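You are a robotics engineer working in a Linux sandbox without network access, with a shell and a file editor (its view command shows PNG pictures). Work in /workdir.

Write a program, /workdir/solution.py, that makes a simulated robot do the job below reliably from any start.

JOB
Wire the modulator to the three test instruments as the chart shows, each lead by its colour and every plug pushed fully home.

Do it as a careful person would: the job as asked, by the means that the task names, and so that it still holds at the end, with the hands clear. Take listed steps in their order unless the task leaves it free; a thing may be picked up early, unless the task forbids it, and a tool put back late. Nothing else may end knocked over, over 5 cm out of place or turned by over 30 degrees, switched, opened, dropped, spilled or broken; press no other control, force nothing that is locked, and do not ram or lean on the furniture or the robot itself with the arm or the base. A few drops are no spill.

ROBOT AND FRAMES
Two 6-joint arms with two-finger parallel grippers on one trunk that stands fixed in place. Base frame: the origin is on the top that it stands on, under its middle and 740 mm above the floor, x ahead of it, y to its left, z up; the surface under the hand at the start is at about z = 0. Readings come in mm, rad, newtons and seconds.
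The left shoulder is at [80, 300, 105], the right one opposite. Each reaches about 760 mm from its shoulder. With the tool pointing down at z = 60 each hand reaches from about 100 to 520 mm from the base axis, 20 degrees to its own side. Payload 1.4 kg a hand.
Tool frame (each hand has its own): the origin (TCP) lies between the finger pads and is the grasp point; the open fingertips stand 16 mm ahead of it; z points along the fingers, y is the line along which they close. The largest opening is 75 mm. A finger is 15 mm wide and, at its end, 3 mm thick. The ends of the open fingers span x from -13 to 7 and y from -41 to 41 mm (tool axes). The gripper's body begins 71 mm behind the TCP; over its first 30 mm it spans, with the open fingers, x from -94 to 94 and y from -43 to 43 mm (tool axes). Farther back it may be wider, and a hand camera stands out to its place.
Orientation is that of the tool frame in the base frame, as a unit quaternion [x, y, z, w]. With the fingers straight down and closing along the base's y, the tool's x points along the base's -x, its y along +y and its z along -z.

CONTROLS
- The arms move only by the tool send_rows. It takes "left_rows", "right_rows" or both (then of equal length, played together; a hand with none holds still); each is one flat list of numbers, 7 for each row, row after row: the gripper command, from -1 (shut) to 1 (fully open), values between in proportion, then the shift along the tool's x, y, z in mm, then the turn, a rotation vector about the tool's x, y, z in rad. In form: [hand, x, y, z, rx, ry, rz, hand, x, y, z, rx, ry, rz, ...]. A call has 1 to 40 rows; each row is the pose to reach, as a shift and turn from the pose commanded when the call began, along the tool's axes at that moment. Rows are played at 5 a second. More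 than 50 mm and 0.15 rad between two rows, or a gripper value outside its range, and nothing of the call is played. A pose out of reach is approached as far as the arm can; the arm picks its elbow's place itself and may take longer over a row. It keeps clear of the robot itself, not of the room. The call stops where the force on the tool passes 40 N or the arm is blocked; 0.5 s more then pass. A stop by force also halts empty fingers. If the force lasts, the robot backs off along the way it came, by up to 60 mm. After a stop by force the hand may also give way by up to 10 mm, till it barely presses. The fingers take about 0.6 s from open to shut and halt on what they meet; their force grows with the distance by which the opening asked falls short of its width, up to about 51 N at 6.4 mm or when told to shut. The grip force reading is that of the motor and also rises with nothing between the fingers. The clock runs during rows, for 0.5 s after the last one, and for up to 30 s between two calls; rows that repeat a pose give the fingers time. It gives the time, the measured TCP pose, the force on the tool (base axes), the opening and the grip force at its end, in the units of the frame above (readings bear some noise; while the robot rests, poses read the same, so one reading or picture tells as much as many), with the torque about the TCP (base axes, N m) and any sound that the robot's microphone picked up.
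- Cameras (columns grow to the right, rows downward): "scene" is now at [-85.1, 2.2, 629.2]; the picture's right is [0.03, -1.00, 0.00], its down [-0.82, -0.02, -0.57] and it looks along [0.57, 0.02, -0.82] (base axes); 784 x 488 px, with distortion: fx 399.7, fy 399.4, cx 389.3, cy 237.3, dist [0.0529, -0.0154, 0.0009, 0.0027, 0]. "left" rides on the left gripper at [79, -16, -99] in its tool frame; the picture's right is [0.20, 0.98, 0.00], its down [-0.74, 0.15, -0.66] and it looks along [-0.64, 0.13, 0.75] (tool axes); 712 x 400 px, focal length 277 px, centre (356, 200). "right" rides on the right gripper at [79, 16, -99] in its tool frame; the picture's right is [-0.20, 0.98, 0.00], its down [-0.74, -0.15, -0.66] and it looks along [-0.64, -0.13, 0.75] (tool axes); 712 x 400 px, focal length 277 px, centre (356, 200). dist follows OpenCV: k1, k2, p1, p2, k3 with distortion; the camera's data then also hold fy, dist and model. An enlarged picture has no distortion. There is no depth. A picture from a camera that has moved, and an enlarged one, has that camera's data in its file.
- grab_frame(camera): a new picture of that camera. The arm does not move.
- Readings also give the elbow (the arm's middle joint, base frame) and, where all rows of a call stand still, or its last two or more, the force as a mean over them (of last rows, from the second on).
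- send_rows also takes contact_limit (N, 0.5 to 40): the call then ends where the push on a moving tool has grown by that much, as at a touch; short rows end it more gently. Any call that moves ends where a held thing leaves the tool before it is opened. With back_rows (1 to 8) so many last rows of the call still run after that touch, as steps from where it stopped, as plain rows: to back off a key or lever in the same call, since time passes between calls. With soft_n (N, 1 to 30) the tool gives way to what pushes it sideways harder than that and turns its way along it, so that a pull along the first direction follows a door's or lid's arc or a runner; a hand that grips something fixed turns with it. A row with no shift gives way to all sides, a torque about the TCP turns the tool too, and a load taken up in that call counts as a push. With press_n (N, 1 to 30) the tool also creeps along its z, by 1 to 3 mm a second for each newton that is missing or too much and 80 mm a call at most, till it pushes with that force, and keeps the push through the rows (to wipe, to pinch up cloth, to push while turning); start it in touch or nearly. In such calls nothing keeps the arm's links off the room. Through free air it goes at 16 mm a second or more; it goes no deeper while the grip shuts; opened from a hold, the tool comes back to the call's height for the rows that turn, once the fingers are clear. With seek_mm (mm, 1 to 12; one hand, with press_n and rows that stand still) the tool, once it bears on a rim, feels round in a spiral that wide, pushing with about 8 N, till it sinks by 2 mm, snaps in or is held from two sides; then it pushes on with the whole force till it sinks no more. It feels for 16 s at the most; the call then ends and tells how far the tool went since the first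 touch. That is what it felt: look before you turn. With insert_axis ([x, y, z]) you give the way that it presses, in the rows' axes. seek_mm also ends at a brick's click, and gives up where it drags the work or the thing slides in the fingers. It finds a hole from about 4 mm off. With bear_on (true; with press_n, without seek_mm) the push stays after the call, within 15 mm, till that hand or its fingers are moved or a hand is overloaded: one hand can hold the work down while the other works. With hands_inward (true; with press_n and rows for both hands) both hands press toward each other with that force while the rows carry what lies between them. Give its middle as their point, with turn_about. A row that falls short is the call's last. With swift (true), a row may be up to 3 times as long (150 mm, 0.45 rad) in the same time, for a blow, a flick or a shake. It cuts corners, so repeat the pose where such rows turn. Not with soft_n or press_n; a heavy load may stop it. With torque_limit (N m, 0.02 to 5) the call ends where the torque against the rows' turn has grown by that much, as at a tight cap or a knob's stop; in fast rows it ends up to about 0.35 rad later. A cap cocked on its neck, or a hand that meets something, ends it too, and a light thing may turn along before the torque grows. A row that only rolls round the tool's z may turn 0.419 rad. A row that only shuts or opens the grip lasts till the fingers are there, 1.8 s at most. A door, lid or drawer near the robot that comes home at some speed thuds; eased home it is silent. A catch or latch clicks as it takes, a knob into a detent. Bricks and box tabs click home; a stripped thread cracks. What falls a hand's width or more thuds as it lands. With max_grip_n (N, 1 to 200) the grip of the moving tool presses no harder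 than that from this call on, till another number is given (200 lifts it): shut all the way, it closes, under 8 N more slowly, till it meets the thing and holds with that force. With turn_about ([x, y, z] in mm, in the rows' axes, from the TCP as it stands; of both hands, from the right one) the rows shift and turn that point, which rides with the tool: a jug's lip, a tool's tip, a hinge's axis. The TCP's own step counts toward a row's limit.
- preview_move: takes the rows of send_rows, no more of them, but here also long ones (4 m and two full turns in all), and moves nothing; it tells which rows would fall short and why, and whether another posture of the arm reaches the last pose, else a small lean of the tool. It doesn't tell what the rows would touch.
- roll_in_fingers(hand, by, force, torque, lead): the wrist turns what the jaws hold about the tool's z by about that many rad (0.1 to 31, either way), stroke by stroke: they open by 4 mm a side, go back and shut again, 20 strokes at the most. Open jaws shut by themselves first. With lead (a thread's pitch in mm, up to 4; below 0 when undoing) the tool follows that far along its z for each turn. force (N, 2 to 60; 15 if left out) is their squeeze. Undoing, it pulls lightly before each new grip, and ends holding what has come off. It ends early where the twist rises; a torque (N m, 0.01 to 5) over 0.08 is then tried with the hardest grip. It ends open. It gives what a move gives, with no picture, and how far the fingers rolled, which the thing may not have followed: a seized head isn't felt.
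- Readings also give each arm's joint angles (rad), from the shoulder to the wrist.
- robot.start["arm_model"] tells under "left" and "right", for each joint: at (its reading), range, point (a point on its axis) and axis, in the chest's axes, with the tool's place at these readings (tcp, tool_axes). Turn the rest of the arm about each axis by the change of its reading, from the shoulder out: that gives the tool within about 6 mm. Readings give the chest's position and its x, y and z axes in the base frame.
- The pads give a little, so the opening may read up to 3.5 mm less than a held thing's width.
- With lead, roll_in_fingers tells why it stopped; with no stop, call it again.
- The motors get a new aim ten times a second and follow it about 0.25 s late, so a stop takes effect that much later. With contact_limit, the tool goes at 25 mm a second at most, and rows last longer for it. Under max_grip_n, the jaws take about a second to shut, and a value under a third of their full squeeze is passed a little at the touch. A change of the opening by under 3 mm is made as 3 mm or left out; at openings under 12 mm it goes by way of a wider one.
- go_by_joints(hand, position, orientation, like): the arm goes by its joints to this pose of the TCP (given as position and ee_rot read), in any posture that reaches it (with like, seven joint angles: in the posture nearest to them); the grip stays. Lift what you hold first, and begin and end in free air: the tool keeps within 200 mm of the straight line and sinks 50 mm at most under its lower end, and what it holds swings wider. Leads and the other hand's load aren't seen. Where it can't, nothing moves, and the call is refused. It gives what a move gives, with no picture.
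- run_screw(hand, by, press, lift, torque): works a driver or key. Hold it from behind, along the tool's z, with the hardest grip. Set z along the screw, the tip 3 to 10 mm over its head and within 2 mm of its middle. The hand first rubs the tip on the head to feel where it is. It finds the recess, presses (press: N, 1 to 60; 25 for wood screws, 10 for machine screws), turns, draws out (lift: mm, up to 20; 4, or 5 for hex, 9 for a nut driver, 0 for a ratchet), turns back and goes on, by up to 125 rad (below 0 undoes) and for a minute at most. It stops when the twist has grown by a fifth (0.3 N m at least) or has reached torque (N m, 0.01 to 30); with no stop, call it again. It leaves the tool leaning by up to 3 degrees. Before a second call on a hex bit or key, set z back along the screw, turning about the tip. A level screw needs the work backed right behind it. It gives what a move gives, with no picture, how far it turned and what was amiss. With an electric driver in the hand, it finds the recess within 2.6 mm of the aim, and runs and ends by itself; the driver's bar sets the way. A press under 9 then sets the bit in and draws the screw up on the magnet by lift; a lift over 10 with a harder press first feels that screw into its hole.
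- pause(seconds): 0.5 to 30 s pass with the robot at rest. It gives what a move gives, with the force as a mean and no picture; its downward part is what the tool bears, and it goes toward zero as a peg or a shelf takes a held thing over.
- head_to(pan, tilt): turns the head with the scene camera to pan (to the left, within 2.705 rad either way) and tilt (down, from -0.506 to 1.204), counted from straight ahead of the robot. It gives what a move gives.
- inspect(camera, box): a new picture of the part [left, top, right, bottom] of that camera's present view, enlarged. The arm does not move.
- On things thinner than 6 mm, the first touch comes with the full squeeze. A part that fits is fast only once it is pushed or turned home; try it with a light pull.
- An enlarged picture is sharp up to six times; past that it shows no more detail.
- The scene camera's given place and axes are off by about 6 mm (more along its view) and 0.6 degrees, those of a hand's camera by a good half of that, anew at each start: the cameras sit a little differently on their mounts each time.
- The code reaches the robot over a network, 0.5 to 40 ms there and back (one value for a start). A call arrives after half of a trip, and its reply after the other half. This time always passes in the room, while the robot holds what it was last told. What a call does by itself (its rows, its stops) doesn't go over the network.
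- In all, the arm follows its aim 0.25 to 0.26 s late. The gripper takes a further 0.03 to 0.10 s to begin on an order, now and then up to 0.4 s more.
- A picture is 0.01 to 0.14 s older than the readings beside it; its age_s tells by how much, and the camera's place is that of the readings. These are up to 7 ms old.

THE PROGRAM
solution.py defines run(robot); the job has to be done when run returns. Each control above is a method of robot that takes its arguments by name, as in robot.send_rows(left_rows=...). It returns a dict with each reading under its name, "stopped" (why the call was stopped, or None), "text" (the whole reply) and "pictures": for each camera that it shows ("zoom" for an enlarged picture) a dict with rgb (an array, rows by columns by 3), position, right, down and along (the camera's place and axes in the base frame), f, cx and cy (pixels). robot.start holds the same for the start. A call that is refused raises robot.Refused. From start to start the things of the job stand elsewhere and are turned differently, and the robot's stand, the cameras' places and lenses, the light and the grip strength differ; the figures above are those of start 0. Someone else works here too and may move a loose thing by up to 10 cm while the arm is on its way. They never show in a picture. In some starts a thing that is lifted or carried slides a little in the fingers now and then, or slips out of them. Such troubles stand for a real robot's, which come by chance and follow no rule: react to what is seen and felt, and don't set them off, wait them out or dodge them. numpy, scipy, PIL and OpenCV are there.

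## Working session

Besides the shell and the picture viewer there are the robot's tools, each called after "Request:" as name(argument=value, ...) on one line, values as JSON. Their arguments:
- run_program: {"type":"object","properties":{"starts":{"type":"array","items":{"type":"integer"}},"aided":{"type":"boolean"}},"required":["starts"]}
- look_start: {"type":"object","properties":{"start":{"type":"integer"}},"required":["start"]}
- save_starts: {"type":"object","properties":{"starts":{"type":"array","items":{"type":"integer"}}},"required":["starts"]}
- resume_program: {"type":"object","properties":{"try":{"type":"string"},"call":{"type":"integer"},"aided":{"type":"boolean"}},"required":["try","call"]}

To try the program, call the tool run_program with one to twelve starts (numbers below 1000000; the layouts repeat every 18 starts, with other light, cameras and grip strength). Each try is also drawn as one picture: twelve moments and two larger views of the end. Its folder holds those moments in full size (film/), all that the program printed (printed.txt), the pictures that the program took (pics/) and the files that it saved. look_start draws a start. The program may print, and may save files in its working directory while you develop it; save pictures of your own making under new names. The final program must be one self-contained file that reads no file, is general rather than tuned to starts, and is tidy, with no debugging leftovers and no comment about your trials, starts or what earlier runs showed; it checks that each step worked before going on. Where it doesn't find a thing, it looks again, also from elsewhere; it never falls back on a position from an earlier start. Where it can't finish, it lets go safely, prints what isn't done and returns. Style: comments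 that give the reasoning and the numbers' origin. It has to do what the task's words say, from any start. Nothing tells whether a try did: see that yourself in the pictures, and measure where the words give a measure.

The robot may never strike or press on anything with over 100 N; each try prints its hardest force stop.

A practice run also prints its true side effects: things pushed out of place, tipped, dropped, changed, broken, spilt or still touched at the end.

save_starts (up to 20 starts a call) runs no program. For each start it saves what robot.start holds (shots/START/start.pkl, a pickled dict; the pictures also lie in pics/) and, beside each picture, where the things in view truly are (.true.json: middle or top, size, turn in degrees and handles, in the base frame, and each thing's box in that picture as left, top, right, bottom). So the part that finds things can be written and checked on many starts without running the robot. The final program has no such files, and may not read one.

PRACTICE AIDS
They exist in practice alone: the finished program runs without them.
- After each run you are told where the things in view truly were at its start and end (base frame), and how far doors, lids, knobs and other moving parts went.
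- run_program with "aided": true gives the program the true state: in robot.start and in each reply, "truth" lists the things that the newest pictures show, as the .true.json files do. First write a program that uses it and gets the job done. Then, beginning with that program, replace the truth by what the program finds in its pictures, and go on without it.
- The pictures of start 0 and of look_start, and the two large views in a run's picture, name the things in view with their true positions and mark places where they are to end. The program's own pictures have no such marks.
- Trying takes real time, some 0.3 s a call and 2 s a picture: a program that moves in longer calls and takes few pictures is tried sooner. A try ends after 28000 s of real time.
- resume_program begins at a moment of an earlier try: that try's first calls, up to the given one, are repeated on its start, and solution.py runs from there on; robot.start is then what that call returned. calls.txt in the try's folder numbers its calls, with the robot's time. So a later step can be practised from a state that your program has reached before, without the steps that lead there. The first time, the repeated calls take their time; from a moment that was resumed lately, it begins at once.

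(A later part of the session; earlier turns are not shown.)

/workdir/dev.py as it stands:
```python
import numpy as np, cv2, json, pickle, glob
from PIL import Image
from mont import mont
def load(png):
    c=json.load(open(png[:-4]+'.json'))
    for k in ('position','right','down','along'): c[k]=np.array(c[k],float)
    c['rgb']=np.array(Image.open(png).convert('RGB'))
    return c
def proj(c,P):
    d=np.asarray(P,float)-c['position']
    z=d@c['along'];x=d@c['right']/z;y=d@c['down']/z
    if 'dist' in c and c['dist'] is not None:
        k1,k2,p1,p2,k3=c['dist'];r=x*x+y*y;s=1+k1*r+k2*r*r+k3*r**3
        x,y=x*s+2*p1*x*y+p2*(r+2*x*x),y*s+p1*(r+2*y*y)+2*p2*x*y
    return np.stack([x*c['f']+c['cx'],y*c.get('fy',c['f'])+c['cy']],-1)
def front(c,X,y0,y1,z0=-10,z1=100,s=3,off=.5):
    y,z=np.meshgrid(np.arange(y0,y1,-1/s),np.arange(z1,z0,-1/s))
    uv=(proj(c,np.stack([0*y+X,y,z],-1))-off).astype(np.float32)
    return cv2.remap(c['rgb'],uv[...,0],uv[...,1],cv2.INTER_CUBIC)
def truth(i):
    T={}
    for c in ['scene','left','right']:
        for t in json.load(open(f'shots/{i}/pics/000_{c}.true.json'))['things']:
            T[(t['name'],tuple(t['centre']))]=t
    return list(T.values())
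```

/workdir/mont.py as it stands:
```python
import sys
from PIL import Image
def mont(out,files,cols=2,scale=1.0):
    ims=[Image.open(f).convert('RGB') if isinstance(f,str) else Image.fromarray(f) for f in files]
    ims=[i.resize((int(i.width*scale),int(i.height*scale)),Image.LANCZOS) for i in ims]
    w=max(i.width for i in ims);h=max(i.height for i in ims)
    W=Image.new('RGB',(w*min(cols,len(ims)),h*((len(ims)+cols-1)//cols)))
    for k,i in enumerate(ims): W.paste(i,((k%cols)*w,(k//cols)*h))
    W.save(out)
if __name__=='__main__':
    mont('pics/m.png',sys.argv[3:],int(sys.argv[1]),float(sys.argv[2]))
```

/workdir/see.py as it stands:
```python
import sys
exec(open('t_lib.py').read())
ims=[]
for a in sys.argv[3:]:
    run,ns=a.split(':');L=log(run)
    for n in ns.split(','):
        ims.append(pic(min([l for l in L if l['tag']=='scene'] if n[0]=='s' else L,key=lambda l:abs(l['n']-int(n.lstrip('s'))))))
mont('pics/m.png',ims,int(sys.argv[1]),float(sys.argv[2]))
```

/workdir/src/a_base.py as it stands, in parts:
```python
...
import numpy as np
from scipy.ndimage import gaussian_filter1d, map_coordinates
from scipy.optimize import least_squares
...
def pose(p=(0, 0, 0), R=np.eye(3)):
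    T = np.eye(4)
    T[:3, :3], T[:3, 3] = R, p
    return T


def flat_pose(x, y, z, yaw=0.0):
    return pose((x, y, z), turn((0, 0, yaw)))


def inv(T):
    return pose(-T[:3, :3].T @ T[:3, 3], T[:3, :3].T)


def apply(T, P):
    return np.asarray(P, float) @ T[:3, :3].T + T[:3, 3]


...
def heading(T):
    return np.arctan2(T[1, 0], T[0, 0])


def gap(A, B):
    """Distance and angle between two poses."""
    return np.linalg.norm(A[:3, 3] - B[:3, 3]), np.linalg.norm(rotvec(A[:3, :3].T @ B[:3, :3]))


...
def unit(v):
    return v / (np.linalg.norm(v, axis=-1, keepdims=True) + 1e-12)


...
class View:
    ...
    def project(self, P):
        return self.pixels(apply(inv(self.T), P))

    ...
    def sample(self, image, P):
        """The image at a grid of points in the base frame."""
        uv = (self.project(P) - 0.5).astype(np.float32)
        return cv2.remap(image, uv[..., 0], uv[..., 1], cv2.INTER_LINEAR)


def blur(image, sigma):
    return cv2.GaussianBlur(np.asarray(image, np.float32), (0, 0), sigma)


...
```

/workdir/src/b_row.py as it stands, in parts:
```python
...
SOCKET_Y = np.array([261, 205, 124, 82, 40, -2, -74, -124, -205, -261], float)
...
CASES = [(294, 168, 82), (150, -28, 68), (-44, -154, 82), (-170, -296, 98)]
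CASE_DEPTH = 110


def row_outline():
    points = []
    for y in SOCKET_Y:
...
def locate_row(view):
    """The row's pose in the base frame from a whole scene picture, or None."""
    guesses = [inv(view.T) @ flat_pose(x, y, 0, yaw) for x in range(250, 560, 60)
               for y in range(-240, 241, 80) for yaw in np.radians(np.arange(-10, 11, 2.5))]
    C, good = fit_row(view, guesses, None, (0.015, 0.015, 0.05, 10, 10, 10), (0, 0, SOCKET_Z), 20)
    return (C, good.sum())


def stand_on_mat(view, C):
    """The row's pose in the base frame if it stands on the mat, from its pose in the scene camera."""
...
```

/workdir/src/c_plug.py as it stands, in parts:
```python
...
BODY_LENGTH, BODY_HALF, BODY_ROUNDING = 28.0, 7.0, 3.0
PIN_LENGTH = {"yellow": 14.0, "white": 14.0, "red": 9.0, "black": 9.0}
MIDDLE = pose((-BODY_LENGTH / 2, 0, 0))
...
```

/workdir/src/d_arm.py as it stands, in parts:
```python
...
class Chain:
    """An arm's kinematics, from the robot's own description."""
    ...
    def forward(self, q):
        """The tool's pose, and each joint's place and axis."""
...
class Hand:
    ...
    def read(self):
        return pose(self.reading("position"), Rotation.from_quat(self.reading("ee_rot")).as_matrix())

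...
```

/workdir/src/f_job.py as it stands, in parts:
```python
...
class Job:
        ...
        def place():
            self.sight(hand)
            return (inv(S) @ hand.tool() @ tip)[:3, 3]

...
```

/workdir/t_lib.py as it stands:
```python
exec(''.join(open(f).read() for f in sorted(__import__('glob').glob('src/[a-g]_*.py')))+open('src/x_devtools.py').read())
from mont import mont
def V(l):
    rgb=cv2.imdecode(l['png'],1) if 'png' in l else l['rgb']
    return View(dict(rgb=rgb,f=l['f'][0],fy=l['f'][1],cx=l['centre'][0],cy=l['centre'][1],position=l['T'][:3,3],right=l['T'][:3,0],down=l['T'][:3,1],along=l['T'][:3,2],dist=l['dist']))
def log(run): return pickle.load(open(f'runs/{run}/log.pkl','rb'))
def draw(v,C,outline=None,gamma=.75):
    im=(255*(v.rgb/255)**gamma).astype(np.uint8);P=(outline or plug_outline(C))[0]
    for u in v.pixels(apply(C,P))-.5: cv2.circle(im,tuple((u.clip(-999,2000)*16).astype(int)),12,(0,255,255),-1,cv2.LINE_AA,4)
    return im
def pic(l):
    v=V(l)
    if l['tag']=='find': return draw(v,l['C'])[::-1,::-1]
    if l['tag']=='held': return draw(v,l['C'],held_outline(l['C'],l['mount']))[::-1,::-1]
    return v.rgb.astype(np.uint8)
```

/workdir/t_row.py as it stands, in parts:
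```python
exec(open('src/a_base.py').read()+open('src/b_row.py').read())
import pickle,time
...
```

```bash
cd /workdir; sed -n '99,106p' runs/018_start0/replies.txt | sed -E 's/left_moment[^|]*\|//; s/left_grasp_force[^|]*\|//' | cut -c1-620; for s in 0 1 2; do grep -E "open \[|pushed True" runs/018_start$s/out.txt | grep -A1 "pushed True" | grep open | cut -c1-70; done; grep -A40 "pick yellow left \[ 300.8" runs/018_start0/out.txt | cut -c1-100 | sed -n '7,30p'
```

```text
#99 send_rows {'left_rows': (3, [-1.0, -11.49, -3.26, 2.84, 0.0, -0.04, -0.03])} :: t: 110.4 | left_position: [409.8, 103.4, 44.1] | left_ee_rot: [-0.02, 0.904, -0.015, 0.426] | left_contact_force: [-31.6, 0.9, 4.8] |  left_grip_width: 13.0 |  left_joint angles: [0.66, 0.106, 0.0, 2.248, 0.019, 2.054, 0.504]
#100 send_rows {'left_rows': (3, [-1.0, -12.13, -3.47, 2.73, 0.0, -0.04, -0.02])} :: t: 111.5 | left_position: [410.4, 103.0, 44.2] | left_ee_rot: [-0.02, 0.904, -0.013, 0.426] | left_contact_force: [-33.1, 2.4, 3.0] |  left_grip_width: 13.0 |  left_joint angles: [0.658, 0.11, 0.0, 2.244, 0.019, 2.056, 0.503]
#101 send_rows {'left_rows': (3, [-1.0, -11.81, -3.18, 2.4, 0.0, -0.04, -0.02])} :: t: 112.5 | left_position: [399.3, 106.7, 35.1] | left_ee_rot: [-0.005, 0.917, -0.005, 0.399] | left_contact_force: [-0.8, -0.1, -2.1] |  left_grip_width: 13.0 |  left_joint angles: [0.658, 0.11, 0.0, 2.243, 0.082, 2.03, 0.499] | stops so far: 1, the hardest at 40 N | stopped in row 3 (left hand): the force on the tool passed its limit at 40 N (the readings are from after the stop); the commanded pose is now the measured one
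#102 send_rows {'left_rows': (4, [-1.0, 2.85, -5.71, -16.51, 0.01, -0.05, -0.03])} :: t: 113.8 | left_position: [394.9, 97.8, 51.7] | left_ee_rot: [-0.027, 0.894, -0.022, 0.448] | left_contact_force: [2.4, -1.7, -0.7] |  left_grip_width: 13.0 |  left_joint angles: [0.712, 0.047, 0.0, 2.309, -0.016, 2.107, 0.541] | stops so far: 1, the hardest at 40 N
#103 send_rows {'left_rows': (10, [-1.0, 24.86, 0.43, -56.69, -0.01, 0.54, -0.02])} :: t: 116.3 | left_position: [336.8, 98.1, 67.5] | left_ee_rot: [-0.035, 0.979, -0.027, 0.201] | left_contact_force: [-1.5, 1.8, -0.4] |  left_grip_width: 13.0 |  left_joint angles: [0.651, 0.099, 0.0, 1.955, 0.735, 1.78, 0.686] | stops so far: 1, the hardest at 40 N
#104 inspect {'camera': 'left', 'box': [284, 151, 403, 217]} :: 5.98 times; it has an f, cx and cy of its own
#105 send_rows {'left_rows': (7, [-1.0, -55.05, -1.78, 33.97, 0.0, -0.28, 0.02])} :: t: 118.6 | left_position: [398.3, 97.6, 56.5] | left_ee_rot: [-0.032, 0.944, -0.022, 0.328] | left_contact_force: [-2.0, 2.0, -0.9] |  left_grip_width: 13.0 |  left_joint angles: [0.628, 0.14, 0.0, 2.039, 0.382, 1.927, 0.59] | stops so far: 1, the hardest at 40 N
#106 grab_frame {'camera': 'left'} :: taken
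     open [14.9 -0.7  0.6] [ 0.1 -0.3 -0. ] F [ 5.6 -1.2 -1.8]
     open [15.2  0.1 -1.2] [ 0.2 -0.1 -0. ] F [-1.5  1.  -2.6]
     open [ 8.  -1.7  1.2] [-0.2  0.1 -0.3] F [ 4.4 -5.6  1.5]
     open [ 8.1 -1.5  0.3] [-0.1  0.3 -0.3] F [-1.8  2.  -2.1]
     open [8.1 2.9 0.7] [-0.6  0.  -0.1] F [-2.3 -3.4 -3.5]
     open [16.5 -1.7  0.9] [ 0.1 -0.4 -0.2] F [ 2.9  0.2 -6.6]
     open [15.7 -2.   0.2] [-0.1 -0.3 -0.4] F [ 0.   2.5 -3.7]
     open [ 7.5 -1.9  0.1] [ 0.1  0.3 -0.5] F [-3.9  6.1 -1.1]
     open [ 7.1 -2.   0.5] [-0.  -0.1 -0.3] F [0.3 0.  2.3]
     open [13.1  0.8  0.6] [ 0.2  0.2 -0. ] F [-3.7  0.2  1.2]
     open [12.4 -2.7  0.4] [-0.1  0.4 -0.4] F [-1.4  0.4  2.4]
     open [8.9 0.1 0.6] [ 0.1 -0.2  0.1] F [2.1 4.1 3. ]
     open [9.3 0.7 0.9] [0.1 0.1 0.3] F [-2.7 -1.5 -0.1]
     open [8.3 1.  0.9] [-0.3  0.1  0.2] F [-4.8 -1.6  0.2]
     open [7.  1.5 0.3] [-0.3  0.   0.4] F [0.8 1.2 2.5]
     open [7.8 1.  0.7] [-0.1 -0.2  0. ] F [-1.2  0.2 -0.1]
     open [8.7 0.  0.7] [ 0.1 -0.   0.4] F [0.7 4.  1.7]
     open [11.9 -2.   0.6] [-0.4  0.4 -0.3] F [-0.7  0.9 -0.5]
     open [12.6  2.5 -1. ] [ 0.6 -0.   0.3] F [ 0.7 -1.9 -6.3]
     sight [-16.9   0.8  -1.5] [0.4 0.2 0.4] F [-2.5  2.  -0.6]
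     sight [-9.   0.5 -0.1] [-0.2 -0.4  0.2] F [-2.2  0.8  0.3]
     sight [-5.7 -1.1  0.1] [-0.1 -0.  -0.1] F [ 1.6 -2.4 -0.2]
     sight [-5.4 -0.4 -0. ] [-0.  -0.  -0.2] F [-0.5  0.2 -0.3]
     sight [-2.1 -0.5 -0. ] [-0.  -0.  -0.1] F [-2.   1.6 -0.3]
     sight [ 0.2  1.5 -0.4] [-0.   0.3  0.1] F [-3.6  1.2 -0.3]
     sight [ 2.2  0.6 -0.8] [-0.   0.1  0.2] F [-3.2  1.2  0.4]
     sight [ 4.4  0.2 -0.4] [ 0.2  0.2 -0.2] F [ 0.  -1.8  1. ]
     sight [ 4.4  0.2 -0.7] [ 0.6  0.8 -0.3] F [-11.3   2.8   5. ]
     push [ 4.4  0.2 -0.7] [ 0.6  0.8 -0.3] F [-11.3   2.8   5. ]
     push [ 4.8  0.9 -0.2] [ 0.5  0.5 -0. ] F [-11.9   0.3   7.5]
     push [ 5.8  1.2 -0.5] [0.3 0.1 0. ] F [-17.7   1.6   6.4]
     push [6.2 1.3 0.3] [ 0.3 -0.3  0.2] F [-17.4   0.6   5.5]
     push [7.  1.3 1. ] [ 0.4 -0.2  0.2] F [-25.6   4.9   2.9]
     push [7.8 1.9 1.1] [ 0.4 -0.2  0.2] F [-29.    3.6   2.8]
     push [9.  2.2 0.3] [ 0.  -0.2  0.2] F [-31.6   0.9   4.8]
     push [9.6 1.9 0.4] [ 0.2 -0.1  0.3] F [-33.1   2.4   3. ]
     pushed False [ -1.7   4.8 -11.6] [ 1.8  3.3 -0.9] F [-0.8 -0.1 -2.1] stopped in row 3 (left han
   held [-3.2  0.1  6.3] [ -0.4 -15.    0.3] 0.7 # 104
     sight [-5.7 -2.5 10.8] [-1.6 -3.4  1.5] F [-2.   2.  -0.9]
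     sight [-5.  -0.8  3.2] [-0.6 -1.3  0.6] F [-2.   2.4 -0.6]
     sight [-6.2 -0.7  0.7] [-0.2 -0.2 -0.3] F [-3.1  1.6 -0.9]
     sight [-4.5 -0.1 -0.1] [-0.   0.2 -0.1] F [-3.   1.6 -1.5]
     sight [-2.3  0.7 -0.5] [0.  0.1 0. ] F [-3.1  1.5 -1. ]
```

```bash
cd /workdir; python3 - <<'E'
exec(open('t_lib.py').read())
ims=[]
for run in ('018_start0','018_start2'):
    L=log(run);l=[l for l in L if l['tag']=='chart'][0];v=V(l);ims.append(v.rgb.astype(np.uint8))
    row=[l for l in L if l['tag']=='scene'][0]['row']
    y,z=np.meshgrid(np.arange(300,-300,-.75),np.arange(330,0,-.75))
    ims.append(v.sample(v.rgb,apply(row,np.stack([200+(z-133)*.25,y,z],-1))).astype(np.uint8))
mont('pics/m.png',ims,2,1)
E
```

```text
(no output)
```

View /workdir/pics/m.png

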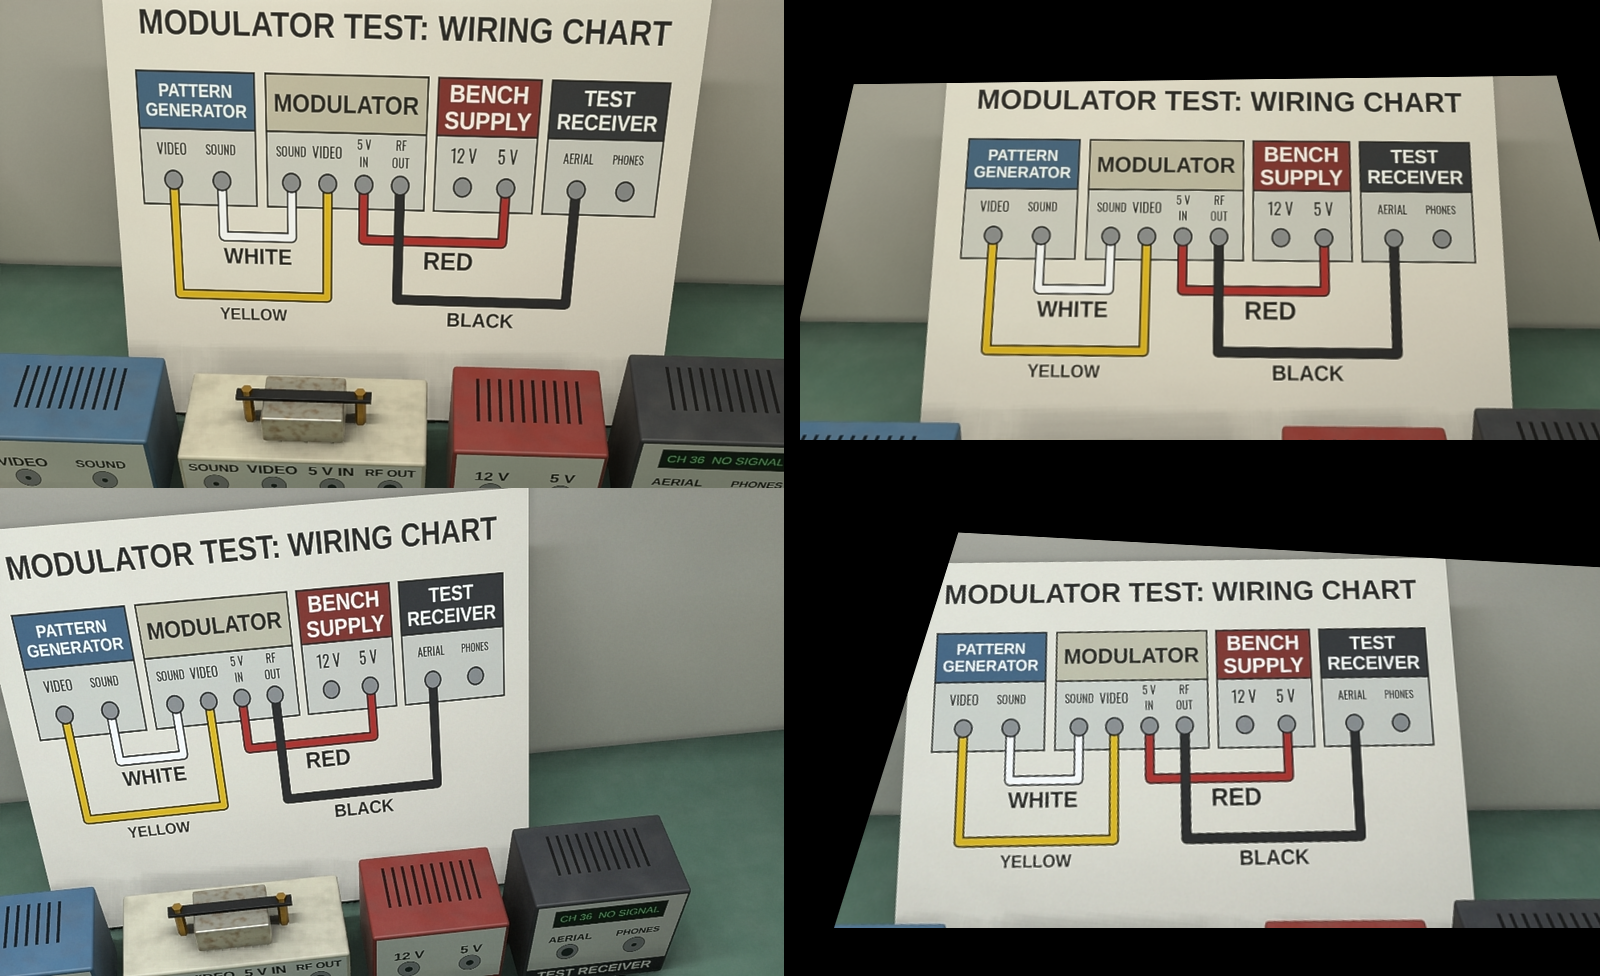

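```bash
cd /workdir; cat > src/e_survey.py <<'E'


# ---------------------------------------------------------------- colours and the chart

COLOURS = tuple(PIN_LENGTH)


def ramp(value, low, high):
    return np.clip((value - low) / (high - low), 0, 1)


def colour_shares(difference):
    """How much each pixel is of each lead's colour, from its log RGB less that of the green mat.

    Against the mat, (green, red less green, blue less green) measures about (0.5, 0.35, -1) on yellow,
    (0.55, 0.2, 0.1) on white, (-0.6, 1.1, 0) on red and (-0.6, 0.2, 0.1) on black; shade changes the first alone.
    """
    red, green, blue = np.moveaxis(difference, -1, 0)
    yellow = ramp(green - blue, 0.2, 0.55)
    reddish = ramp(red - green, 0.45, 0.75) * (1 - yellow)
    neutral = ramp(red + blue - 2 * green, 0.08, 0.18) * (1 - yellow - reddish)
    light = ramp(green, 0.0, 0.25)
    return {"yellow": yellow, "white": neutral * light, "red": reddish, "black": neutral * (1 - light)}


def against_mat(view):
    """A close picture's log RGB less the mat's, which makes up the greenest third of it."""
    image = np.log(blur(view.rgb, 1.5) + 10)
    pixels = image[::6, ::6].reshape(-1, 3)
    greenness = pixels @ (-1, 2, -1)
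    return image - np.median(pixels[greenness >= np.quantile(greenness, 0.67)], 0)


def shares_at(image, uv):
    return colour_shares(np.stack([map_coordinates(c, uv.T[::-1] - 0.5, order=1) for c in image.transpose(2, 0, 1)], -1))


def chart_plane(y, z):
    """Points of the row frame on the card that leans behind the instruments; a rough plane will do."""
    return np.stack([200 + 0.4 * (z - 133), y, z], -1)


def read_chart(view, row):
    """Each colour's two sockets, or None. The chart draws the ten sockets as grey discs, in their true order."""
    y, z = np.meshgrid(np.arange(300, -300, -0.5), np.arange(260, 60, -0.5))
    image = np.log(blur(view.sample(view.rgb, apply(row, chart_plane(y, z))), 1.0) + 10)
    grey = image.mean(2)
    # A disc is 13 mm wide and evenly grey, with lighter paper all round but for a line below it.
    core = cv2.getStructuringElement(cv2.MORPH_ELLIPSE, (15, 15))
    lightest, darkest = cv2.dilate(grey, core), cv2.erode(grey, core)
    around = np.min([np.roll(grey, (round(19 * np.sin(a)), round(19 * np.cos(a))), (0, 1))
                     for a in np.radians(range(-30, 211, 20))], 0)
    score = blur(around - 2 * lightest + darkest, 1.5)
    v, u = np.nonzero((score == cv2.dilate(score, np.ones((21, 21)))) & (score > 0.04))
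    lines = [np.abs(v - v0 - slope * (u - u0)) < 6 for u0, v0 in zip(u, v) for slope in np.arange(-0.1, 0.1, 0.005)]
    on_line = max(lines, key=np.sum, default=[])
    if np.sum(on_line) != len(SOCKET_Y):
        return None
    wiring = {colour: () for colour in COLOURS}
    for k, (u0, v0) in enumerate(sorted(zip(u[on_line], v[on_line]))):
        across = image[v0 + 18:v0 + 26, u0 - 18:u0 + 19].mean(0)
        across = across - (across[0] + across[-1]) / 2
        red, green, blue = across[16:21].mean(0)
        # The white line is hardly lighter than the paper, but it has a dark border as all lines do.
        if np.ptp(across[:, 1]) > 0.15:
            wiring["yellow" if green - blue > 0.4 else "red" if red - green > 0.4 else "black" if green < -0.6 else "white"] += (k,)
    return wiring if all(len(sockets) == 2 for sockets in wiring.values()) else None


# ---------------------------------------------------------------- the mat from above

AREA = np.array([(-420, -470), (-8, 410)])    # row frame: from the arms' bases to the fronts, and past both ends


def grid(*ranges):
    return np.array(list(product(*ranges)), float)


# Places in a plug's frame: in the body, on the strain relief, ahead of the body, and on its left flank.
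IN_BODY = grid(np.arange(-25, -2, 4.4), (-4.5, 0, 4.5), (-3, 3))
ON_RELIEF = grid((-32, -35, -38), (0,), (0,))
AHEAD = grid((5, 8, 16, 20), (-4, 4), (0,))
FLANK = np.r_[grid(np.arange(-26, 0, 5), (10,), (0,)), grid((-38, -42), (8,), (0,))]


class Survey:
    """The mat at the plugs' height, 1 mm to a pixel, from pictures that were all taken from one place."""

    def __init__(self, row, views, spheres):
        """spheres: middles and radii that cover the robot, which hides what lies behind it."""
        self.row, self.eye = row, apply(inv(row), views[0].T[:3, 3])
        x, y = np.meshgrid(*map(np.arange, *AREA), indexing="ij")
        P = apply(row, np.stack([x, y, np.full(x.shape, BODY_HALF)], -1))
        rgb, self.seen = np.zeros(P.shape, np.float32), np.zeros(x.shape, bool)
        for view in views:
            inside = view.inside(view.project(P), 2)
            rgb[inside] = view.sample(view.rgb, P)[inside]
            self.seen |= inside
        rays = unit(P - views[0].T[:3, 3])
        for middle, radius in spheres:
            towards = middle - views[0].T[:3, 3]
            self.seen &= rays @ towards < np.sqrt(max(towards @ towards - radius ** 2, 0))
        image = np.log(blur(rgb, 0.8) + 10)
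        image[~self.seen] = np.median(image[self.seen], 0) if self.seen.any() else 0
        # The mat is the median over 70 mm, in which a plug and a few cords are outvoted.
        mat = cv2.resize(median_filter(image[4::8, 4::8], (9, 9, 1)), image.shape[1::-1])
        self.shares = {colour: share * self.seen for colour, share in colour_shares(image - mat).items()}
        self.room = cv2.distanceTransform((self.seen & (sum(self.shares.values()) < 0.5)).astype(np.uint8), cv2.DIST_L2, 3)

    def at(self, image, Q):
        """The image at points of the row frame, where they appear from the camera."""
        xy = self.eye[:2] + (Q[..., :2] - self.eye[:2]) * (self.eye[2] - BODY_HALF) / (self.eye[2] - Q[..., 2:])
        return map_coordinates(image, np.moveaxis(xy - AREA[0], -1, 0), order=1, output=float)

    def under(self, image, P, points):
        return self.at(image, apply(inv(self.row) @ P, points))

    def likeness(self, share, middles, yaw):
        """How much a plug with this heading fits at each of these middles: about 1 for a clear one."""
        def mean(points):
            return self.at(share, middles[:, None] + apply(flat_pose(0, 0, 0, yaw) @ inv(MIDDLE), points)).mean(1)

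        # Seen aslant, the body also covers some mat on either side of it.
        slant = (middles[0] - self.eye)[:2] @ (-np.sin(yaw), np.cos(yaw)) / self.eye[2]
        flank = FLANK + (0, 5 * abs(slant), 0)
        cord = np.max([mean(grid((-42, -46, -50), (y,), (-2,))) for y in (-4, -2, 0, 2, 4)], 0)
        return (mean(IN_BODY) - np.maximum(mean(flank), mean(flank * (1, -1, 1)))
                + 0.3 * (mean(ON_RELIEF) + cord - 2) - 0.4 * mean(AHEAD))

    def plugs(self, colour):
        """The poses of this colour's plugs, the clearest first."""
        share = self.shares[colour]
        thick = blur(share, 4)      # a cord reaches 0.5 in this, a body over 0.8
        peaks = np.argwhere((thick == cv2.dilate(thick, np.ones((11, 11)))) & (thick > 0.55))
        found = []
        for peak in peaks:
            middles = grid(*(v + np.arange(-6, 7, 2) for v in peak + AREA[0]), (BODY_HALF,))
            yaws = np.radians(np.arange(0, 360, 7.5))
            scores = np.array([self.likeness(share, middles, yaw) for yaw in yaws])
            # Poses that fit nearly as well as the best are averaged.
            weights = np.maximum(scores - scores.max() + 0.1, 0)
            middle = np.average(middles, 0, weights.sum(0))
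            yaw = np.angle(weights.sum(1) @ np.exp(1j * yaws))
            found.append((scores.max(), self.row @ flat_pose(*middle, yaw) @ inv(MIDDLE)))
        plugs = []
        for score, P in sorted(found, key=lambda f: -f[0]):
            if score > 0.3 and all(gap(P @ MIDDLE, Q @ MIDDLE)[0] > 14 for _, Q in plugs):
                plugs.append((score, P))
        return plugs

    def crowding(self, colour, P):
        """The share of the fingers' place that other leads take up."""
        others = sum(share for other, share in self.shares.items() if other != colour)
        return self.under(others, P, grid(range(-38, -7, 2), range(-16, 17, 2), (0,))).mean()

    def on_top(self, colour, P, Q):
        """Whether the lead between two plugs is seen in one piece, with no other lying over it."""
        _, pieces = cv2.connectedComponents((blur(self.shares[colour], 1.0) > 0.3).astype(np.uint8))
        a, b = (np.median(self.under(pieces, T, IN_BODY)) for T in (P, Q))
        return a == b
E
sed -i 's/from scipy.ndimage import gaussian_filter1d, map_coordinates/from scipy.ndimage import gaussian_filter1d, map_coordinates, median_filter/' src/a_base.py
cat > t_sur.py <<'E'
exec(open('t_lib.py').read())
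import dev,time,sys
s0=pickle.load(open('shots/0/start.pkl','rb'))
chains=[Chain(s0['arm_model'][n],pose((0,0,105))) for n in ('left','right')]
def spheres(qs):
    out=[(np.zeros(3),60)]
    for ch,q in zip(chains,qs):
        T,pts,_=ch.forward(q);line=[pts[0]*(1,1,0),pts[1],pts[2],pts[3],apply(T,(0,0,-85)),T[:3,3]]
        out+=[(p,50) for a,b in zip(line,line[1:]) for p in np.linspace(a,b,6)]
    return out
def tp(T): return [(t['name'].split()[0],np.array(t['centre']),t['yaw']+90) for t in T if t['name'].endswith(' plug') and t['centre'][2]<28]
def pict(S):
    im=np.zeros(S.seen.shape+(3,));im[S.seen]=(0,70,0)
    for c,col in zip(COLOURS,((255,255,0),(255,255,255),(255,0,0),(80,80,255))): im+=S.shares[c][...,None]*(np.array(col)-(0,70,0))
    return im.clip(0,255).astype(np.uint8)[::-1,::-1]
def check(tag,S,T,tr):
    out=[]
    for c in COLOURS:
        F=S.plugs(c);want=[t for t in tp(T) if t[0]==c]
        for sc,P in F:
            m=apply(tr@inv(S.row)@P,MIDDLE[:3,3]);d=[np.linalg.norm(m-t[1]) for t in want]
            if d and min(d)<25:
                t=want.pop(int(np.argmin(d)));out.append(f"{c[0]}{sc:.2f}/{min(d):.0f}/{(np.degrees(heading(tr@inv(S.row)@P))-t[2]+180)%360-180:.0f}/{S.crowding(c,P):.2f}")
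            else: out.append(f"FALSE {c}{sc:.2f}{m}")
        out+=[f"MISS {c}{t[1]}" for t in want]
        if len(F)==2: out.append('T' if S.on_top(c,F[0][1],F[1][1]) else 'u')
    print(tag,*out)
if __name__=='__main__':
    ims=[]
    for run in ('018_start0','018_start1','018_start2'):
        L=log(run);I=[i for i,l in enumerate(L) if l['tag']=='scene']
        print(read_chart(V([l for l in L if l['tag']=='chart'][0]),L[I[0]]['row']))
        for i in I[:8:2]:
            t=time.time();row=stand_on_mat(V(L[I[0]]),locate_row(V(L[I[0]]))[0]) if i==I[0] else row
            S=Survey(row,[V(l) for l in L[i+1:i+3]],spheres(L[i]['q']));check(run[-1],S,L[i]['truth'],L[i]['row']);ims.append(pict(S))
    print(time.time()-t);mont('pics/m.png',[ims[i] for i in (0,3,5,10)],2,1)
E
python3 t_sur.py
```

```text
{'yellow': (0, 3), 'white': (1, 2), 'red': (4, 7), 'black': (5, 8)}
0 y1.00/1/2/0.00 y0.98/0/-2/0.00 FALSE yellow0.48[ 292.7 -137.6    7. ] FALSE yellow0.45[315.1 -79.1   7. ] w1.00/1/4/0.07 w0.99/1/-1/0.08 T r1.00/4/-3/0.11 r1.00/2/3/0.12 T b0.89/6/4/0.00 b0.84/3/-5/0.00 FALSE black0.81[414.7 417.1   7. ] FALSE black0.56[ 80.1 253.2   7. ]
0 FALSE yellow0.49[315.4  61.    7. ] w1.00/1/4/0.08 w0.99/1/-1/0.07 T r1.00/1/2/0.12 r1.00/3/-3/0.11 u b0.88/7/5/0.00 b0.85/5/-5/0.00 FALSE black0.79[415.1 417.    7. ] FALSE black0.51[316.2 -22.6   7. ] FALSE black0.51[ 79.  235.8   7. ] FALSE black0.42[316.5 -72.6   7. ] FALSE black0.40[316.5 -58.5   7. ] FALSE black0.31[ 80.9 251.1   7. ]
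0 FALSE yellow0.44[309.9  60.8   7. ] w1.00/1/4/0.08 w0.99/1/-1/0.08 T FALSE red0.52[315.   24.7   7. ] b0.88/7/4/0.00 b0.84/3/-5/0.00 FALSE black0.78[407.1 417.2   7. ] FALSE black0.55[ 79.2 234.7   7. ] FALSE black0.51[317.  -23.2   7. ] FALSE black0.45[318.1 -39.5   7. ]
0 FALSE yellow0.49[298.3  79.1   7. ] w1.00/1/4/0.08 w0.99/1/-1/0.07 T b0.86/3/-7/0.00 FALSE black0.79[412.6 417.    7. ] FALSE black0.62[377.9 418.3   7. ] FALSE black0.57[ 79.3 234.4   7. ] FALSE black0.51[305.7  42.7   7. ] FALSE black0.46[ 66.  241.9   7. ] FALSE black0.43[302.4  -5.7   7. ]
{'yellow': (0, 3), 'white': (1, 2), 'red': (4, 7), 'black': (5, 8)}
1 y1.00/1/3/0.00 y0.93/2/-3/0.00 T w1.00/2/3/0.07 w1.00/3/-1/0.06 T r1.00/2/3/0.13 r1.00/2/-3/0.12 T b0.92/7/2/0.00 b0.91/6/-3/0.00 FALSE black0.78[375.7 417.9   7. ] FALSE black0.77[404.8 418.8   7. ] FALSE black0.33[  66.  -207.2    7. ]
1 y0.95/2/-3/0.00 y0.88/1/2/0.06 u w1.00/2/3/0.07 w1.00/3/-1/0.06 T FALSE black1.00[424.2 418.    7. ] b0.92/6/-3/0.00 b0.92/6/2/0.00 FALSE black0.78[376.7 418.2   7. ] FALSE black0.77[401.8 418.9   7. ] FALSE black0.33[  66.7 -207.5    7. ]
1 w1.00/2/3/0.07 w1.00/3/-1/0.06 T FALSE black1.00[423.7 418.    7. ] b0.92/6/1/0.00 b0.87/4/-3/0.00 FALSE black0.81[400.6 419.3   7. ] FALSE black0.76[376.  418.1   7. ] FALSE black0.34[  66.4 -207.5    7. ]
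1 w1.00/3/-1/0.06 w0.99/3/3/0.07 T FALSE black0.84[376.4 417.9   7. ] FALSE black0.76[400.8 418.6   7. ] FALSE black0.33[  66.9 -208.1    7. ]
{'yellow': (0, 3), 'white': (1, 2), 'red': (4, 7), 'black': (5, 8)}
2 y1.00/4/3/0.00 y0.99/6/-2/0.00 FALSE yellow0.43[255.1 -18.4   7. ] w1.00/7/-3/0.06 w0.99/7/2/0.07 T r1.00/4/-4/0.12 r1.00/3/3/0.13 u b0.89/6/-3/0.00 b0.84/3/2/0.05 FALSE black0.74[  36.8 -232.6    7. ] FALSE black0.73[  91.5 -252.9    7. ] FALSE black0.68[  92. -213.    7.] FALSE black0.55[  36.8 -216.4    7. ] FALSE black0.54[ 48.4 203.    7. ] FALSE black0.50[ 90.1 250.2   7. ] FALSE black0.49[ 134.7 -317.1    7. ] FALSE black0.45[ 80.5 203.2   7. ] FALSE black0.43[ 307.1 -139.8    7. ] FALSE black0.37[ 310.2 -162.     7. ] FALSE black0.33[  49.9 -200.3    7. ]
2 y1.00/4/3/0.00 y0.99/6/-2/0.00 FALSE yellow0.47[256.7  -5.6   7. ] w1.00/7/-3/0.07 w0.99/7/2/0.08 T FALSE red0.39[ 324.6 -194.7    7. ] b0.88/6/-3/0.00 FALSE black0.73[  36.  -232.6    7. ] FALSE black0.73[  91.3 -252.7    7. ] FALSE black0.67[  92.1 -212.7    7. ] FALSE black0.63[  35.4 -215.8    7. ] b0.55/8/1/0.19 FALSE black0.53[ 48.6 203.    7. ] FALSE black0.50[ 90.  250.1   7. ] FALSE black0.48[ 80.4 203.    7. ] FALSE black0.47[ 133.6 -316.1    7. ] FALSE black0.41[375.8 355.1   7. ] FALSE black0.39[ 287.5 -150.5    7. ]
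2 y1.00/5/3/0.00 y0.99/6/-2/0.00 FALSE yellow0.52[239.1 -65.2   7. ] FALSE yellow0.49[ 256.2 -186.7    7. ] FALSE yellow0.48[246.5 -44.1   7. ] w0.99/7/-3/0.07 w0.99/7/2/0.08 T FALSE black0.73[  91.4 -252.8    7. ] FALSE black0.72[  36.6 -232.5    7. ] FALSE black0.69[  92.1 -213.3    7. ] FALSE black0.55[  37.2 -215.5    7. ] FALSE black0.54[ 48.4 203.    7. ] FALSE black0.50[ 89.6 249.8   7. ] FALSE black0.48[ 80.6 203.1   7. ] FALSE black0.47[ 134.5 -316.9    7. ] FALSE black0.39[375.2 355.    7. ]
2 y0.50/20/-4/0.01 FALSE yellow0.35[386.8  54.9   7. ] u w0.99/7/2/0.07 w0.98/7/-3/0.06 T FALSE red0.43[221.2 -91.7   7. ] FALSE black0.72[  91.2 -252.4    7. ] FALSE black0.72[  36.3 -232.6    7. ] FALSE black0.69[  92.1 -214.     7. ] FALSE black0.57[  36.3 -214.7    7. ] FALSE black0.53[ 48.5 203.    7. ] FALSE black0.49[ 90.  250.1   7. ] FALSE black0.47[ 80.6 203.1   7. ] FALSE black0.47[ 134.6 -317.1    7. ] FALSE black0.46[ 225.8 -105.4    7. ] FALSE black0.38[252.2 -38.7   7. ] FALSE black0.30[  78.5 -200.4    7. ]
1.3265058994293213
```

View /workdir/pics/m.png

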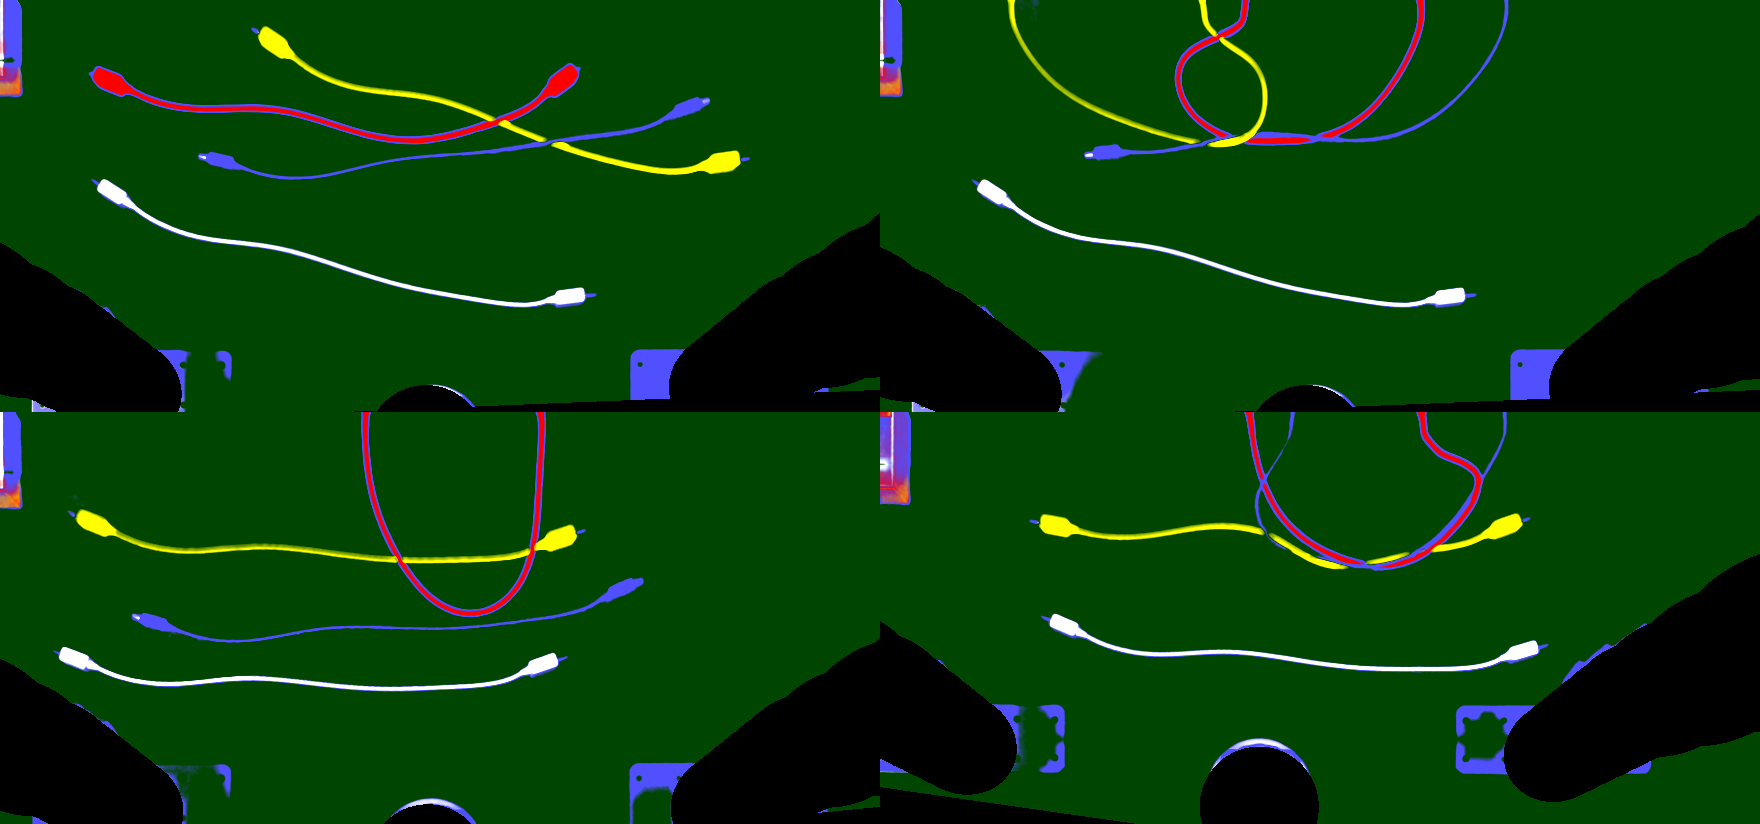

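```bash
cd /workdir; python3 - <<'E'
s=open('src/e_survey.py').read()
s=s.replace('''    neutral = ramp(red + blue - 2 * green, 0.08, 0.18) * (1 - yellow - reddish)
    light = ramp(green, 0.0, 0.25)
    return {"yellow": yellow, "white": neutral * light, "red": reddish, "black": neutral * (1 - light)}
''','''    neutral = ramp(red + blue - 2 * green, 0.05, 0.15) * (1 - yellow - reddish)
    return {"yellow": yellow, "white": neutral * ramp(green, 0.05, 0.25), "red": reddish,
            "black": neutral * ramp(-green, 0.12, 0.35)}
''')
s=s.replace('''        # The mat is the median over 70 mm, in which a plug and a few cords are outvoted.
        mat = cv2.resize(median_filter(image[4::8, 4::8], (9, 9, 1)), image.shape[1::-1])
        self.shares = {colour: share * self.seen for colour, share in colour_shares(image - mat).items()}
''','''        # Light and shade vary over the mat, so each place is compared with the green round it.
        rough = image - cv2.resize(median_filter(image[8::16, 8::16], (11, 11, 1)), image.shape[1::-1])
        green = self.seen & (np.abs(rough[..., [0, 2]] - rough[..., 1:2]).max(2) < 0.07) | ~self.seen & (x % 9 + y % 9 == 0)
        mat = blur(image * green[..., None], 14) / (blur(green, 14)[..., None] + 1e-9)
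        self.shares = {colour: share * self.seen for colour, share in colour_shares(image - mat).items()}
        # Where red blends into the green it looks black.
        self.shares["black"] *= 1 - ramp(cv2.dilate(self.shares["red"], np.ones((5, 5))), 0, 0.5)
''')
s=s.replace('''        rays = unit(P''','''        for x0, x1, y0, y1, _ in BESIDE:
            self.seen &= ~((x > x0) & (x < x1) & (y > y0) & (y < y1))
        rays = unit(P''')
s=s.replace('(-8, 410)','(-8, 430)')
s=s.replace('AHEAD = grid((5, 8, 16, 20), (-4, 4), (0,))','AHEAD = np.r_[grid((16, 20, 24), (-3, 3), (0,)), grid((3, 6), (-7, 7), (0,))]')
open('src/e_survey.py','w').write(s)
s=open('src/b_row.py').read()
s=s.replace('''CASE_DEPTH = 110
''','''CASE_DEPTH = 110
# What else the hands keep out of: near, far, right, left, height. Another job's tray, part holder and
# charger stand to the left of the instruments, and a wall ends the bench on the right.
BESIDE = [(-108, 0, 384, 505, 30), (-215, -125, 435, 525, 55), (-300, 300, 550, 900, 300), (-600, 600, -900, -540, 900)]
''')
open('src/b_row.py','w').write(s)
s=open('t_sur.py').read().replace('(p,50)','(p,55)').replace('np.zeros(3),60','np.zeros(3),68').replace('{c}{sc:.2f}{m}")','{c[0]}{sc:.2f}{m[:2].round()}")')
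open('t_sur.py','w').write(s)
E
python3 t_sur.py; python3 see.py 2 1 018_start2:307,308
```

```text
{'yellow': (0, 3), 'white': (1, 2), 'red': (4, 7), 'black': (5, 8)}
0 y1.00/1/2/0.00 y0.99/0/-2/0.00 FALSE y0.46[ 293. -137.] FALSE y0.42[315. -79.] w1.00/0/4/0.01 w1.00/1/-1/0.00 T r1.00/3/-3/0.00 r1.00/2/3/0.00 T b0.94/3/4/0.00 b0.75/2/-5/0.00 T
0 FALSE y0.47[315.  61.] w1.00/1/4/0.01 w0.99/1/-1/0.00 T r1.00/3/-3/0.00 r1.00/1/3/0.00 u b0.94/3/5/0.00 b0.76/2/-2/0.00 u
0 FALSE y0.45[308.  63.] w1.00/1/4/0.01 w0.99/1/-1/0.00 T FALSE r0.57[315.  24.] b0.94/3/5/0.00 b0.76/2/-2/0.00 u
0 FALSE y0.49[298.  81.] w1.00/1/4/0.01 w0.99/1/-1/0.00 T b0.74/2/-3/0.00
{'yellow': (0, 3), 'white': (1, 2), 'red': (4, 7), 'black': (5, 8)}
1 y1.00/1/3/0.00 y0.95/2/-3/0.00 T w1.00/2/4/0.01 w1.00/3/-2/0.00 T r1.00/2/3/0.00 r0.99/2/-3/0.00 T b0.92/2/3/0.00 b0.90/3/-3/0.00 FALSE b0.31[  80. -237.]
1 y0.98/2/-3/0.00 y0.90/1/1/0.03 u w1.00/2/3/0.01 w1.00/3/-1/0.00 T b0.96/2/3/0.00 b0.88/4/-3/0.00 T
1 FALSE y0.35[436. 107.] w1.00/2/3/0.01 w1.00/3/-2/0.00 T FALSE r0.33[ 436. -111.] b0.92/3/2/0.00 b0.87/3/-3/0.00 FALSE b0.31[  81. -237.]
1 FALSE y0.35[436. 107.] w1.00/3/3/0.01 w0.99/3/-1/0.00 T FALSE r0.32[ 436. -112.] FALSE b0.31[  80. -236.]
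{'yellow': (0, 3), 'white': (1, 2), 'red': (4, 7), 'black': (5, 8)}
2 y1.00/4/3/0.00 y0.99/6/-2/0.00 FALSE y0.45[255. -18.] w0.99/7/-3/0.01 w0.99/7/2/0.02 T r1.00/4/-4/0.00 r0.99/4/4/0.00 u b0.91/4/2/0.04 b0.82/6/-4/0.00 u
2 y1.00/4/3/0.00 y0.99/6/-2/0.00 FALSE y0.49[256.  -6.] FALSE y0.45[260.  14.] w0.99/7/-3/0.01 w0.99/7/2/0.02 T FALSE r0.41[ 325. -195.] b0.82/5/-4/0.00 b0.47/5/-1/0.21 u
2 y1.00/5/3/0.00 y0.98/6/-2/0.00 FALSE y0.55[240. -64.] FALSE y0.51[247. -47.] FALSE y0.50[ 256. -187.] FALSE y0.50[275.  11.] w0.99/7/-3/0.01 w0.99/7/2/0.02 T
2 y0.57/23/-5/0.00 FALSE y0.44[305.   0.] FALSE y0.38[387.  54.] w0.99/7/-3/0.01 w0.99/7/2/0.02 T FALSE r0.41[222. -91.]
0.6037752628326416
```

```bash
cd /workdir; python3 - <<'E'
exec(open('t_lib.py').read())
L=log('018_start2');I=[i for i,l in enumerate(L) if l['tag']=='scene']
ims=[]
for k,c in ((6,(340,230)),(2,(335,-205))):
    i=I[k];print([(t['name'],t['centre'],t['yaw']) for t in L[i]['truth'] if 'plug' in t['name'] and t['centre'][2]<30 and 'white' not in t['name']])
    x,y=np.meshgrid(c[0]+np.arange(70,-70,-.3),c[1]+np.arange(90,-90,-.3),indexing='ij');P=np.stack([x,y,0*x+7],-1)
    v=V(L[i+1+(c[1]<0)]);ims.append(v.sample(v.rgb,P).astype(np.uint8))
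mont('pics/m.png',ims,2,1)
E
```

```text
[('yellow plug', [343.0, 233.0, 7.0], -47.0)]
[('yellow plug', [275.0, 216.0, 7.0], -17.0), ('yellow plug', [276.0, -251.0, 7.0], -160.0), ('black plug', [220.0, 239.0, 7.0], -15.0), ('black plug', [328.0, -202.0, 8.0], -137.0)]
```

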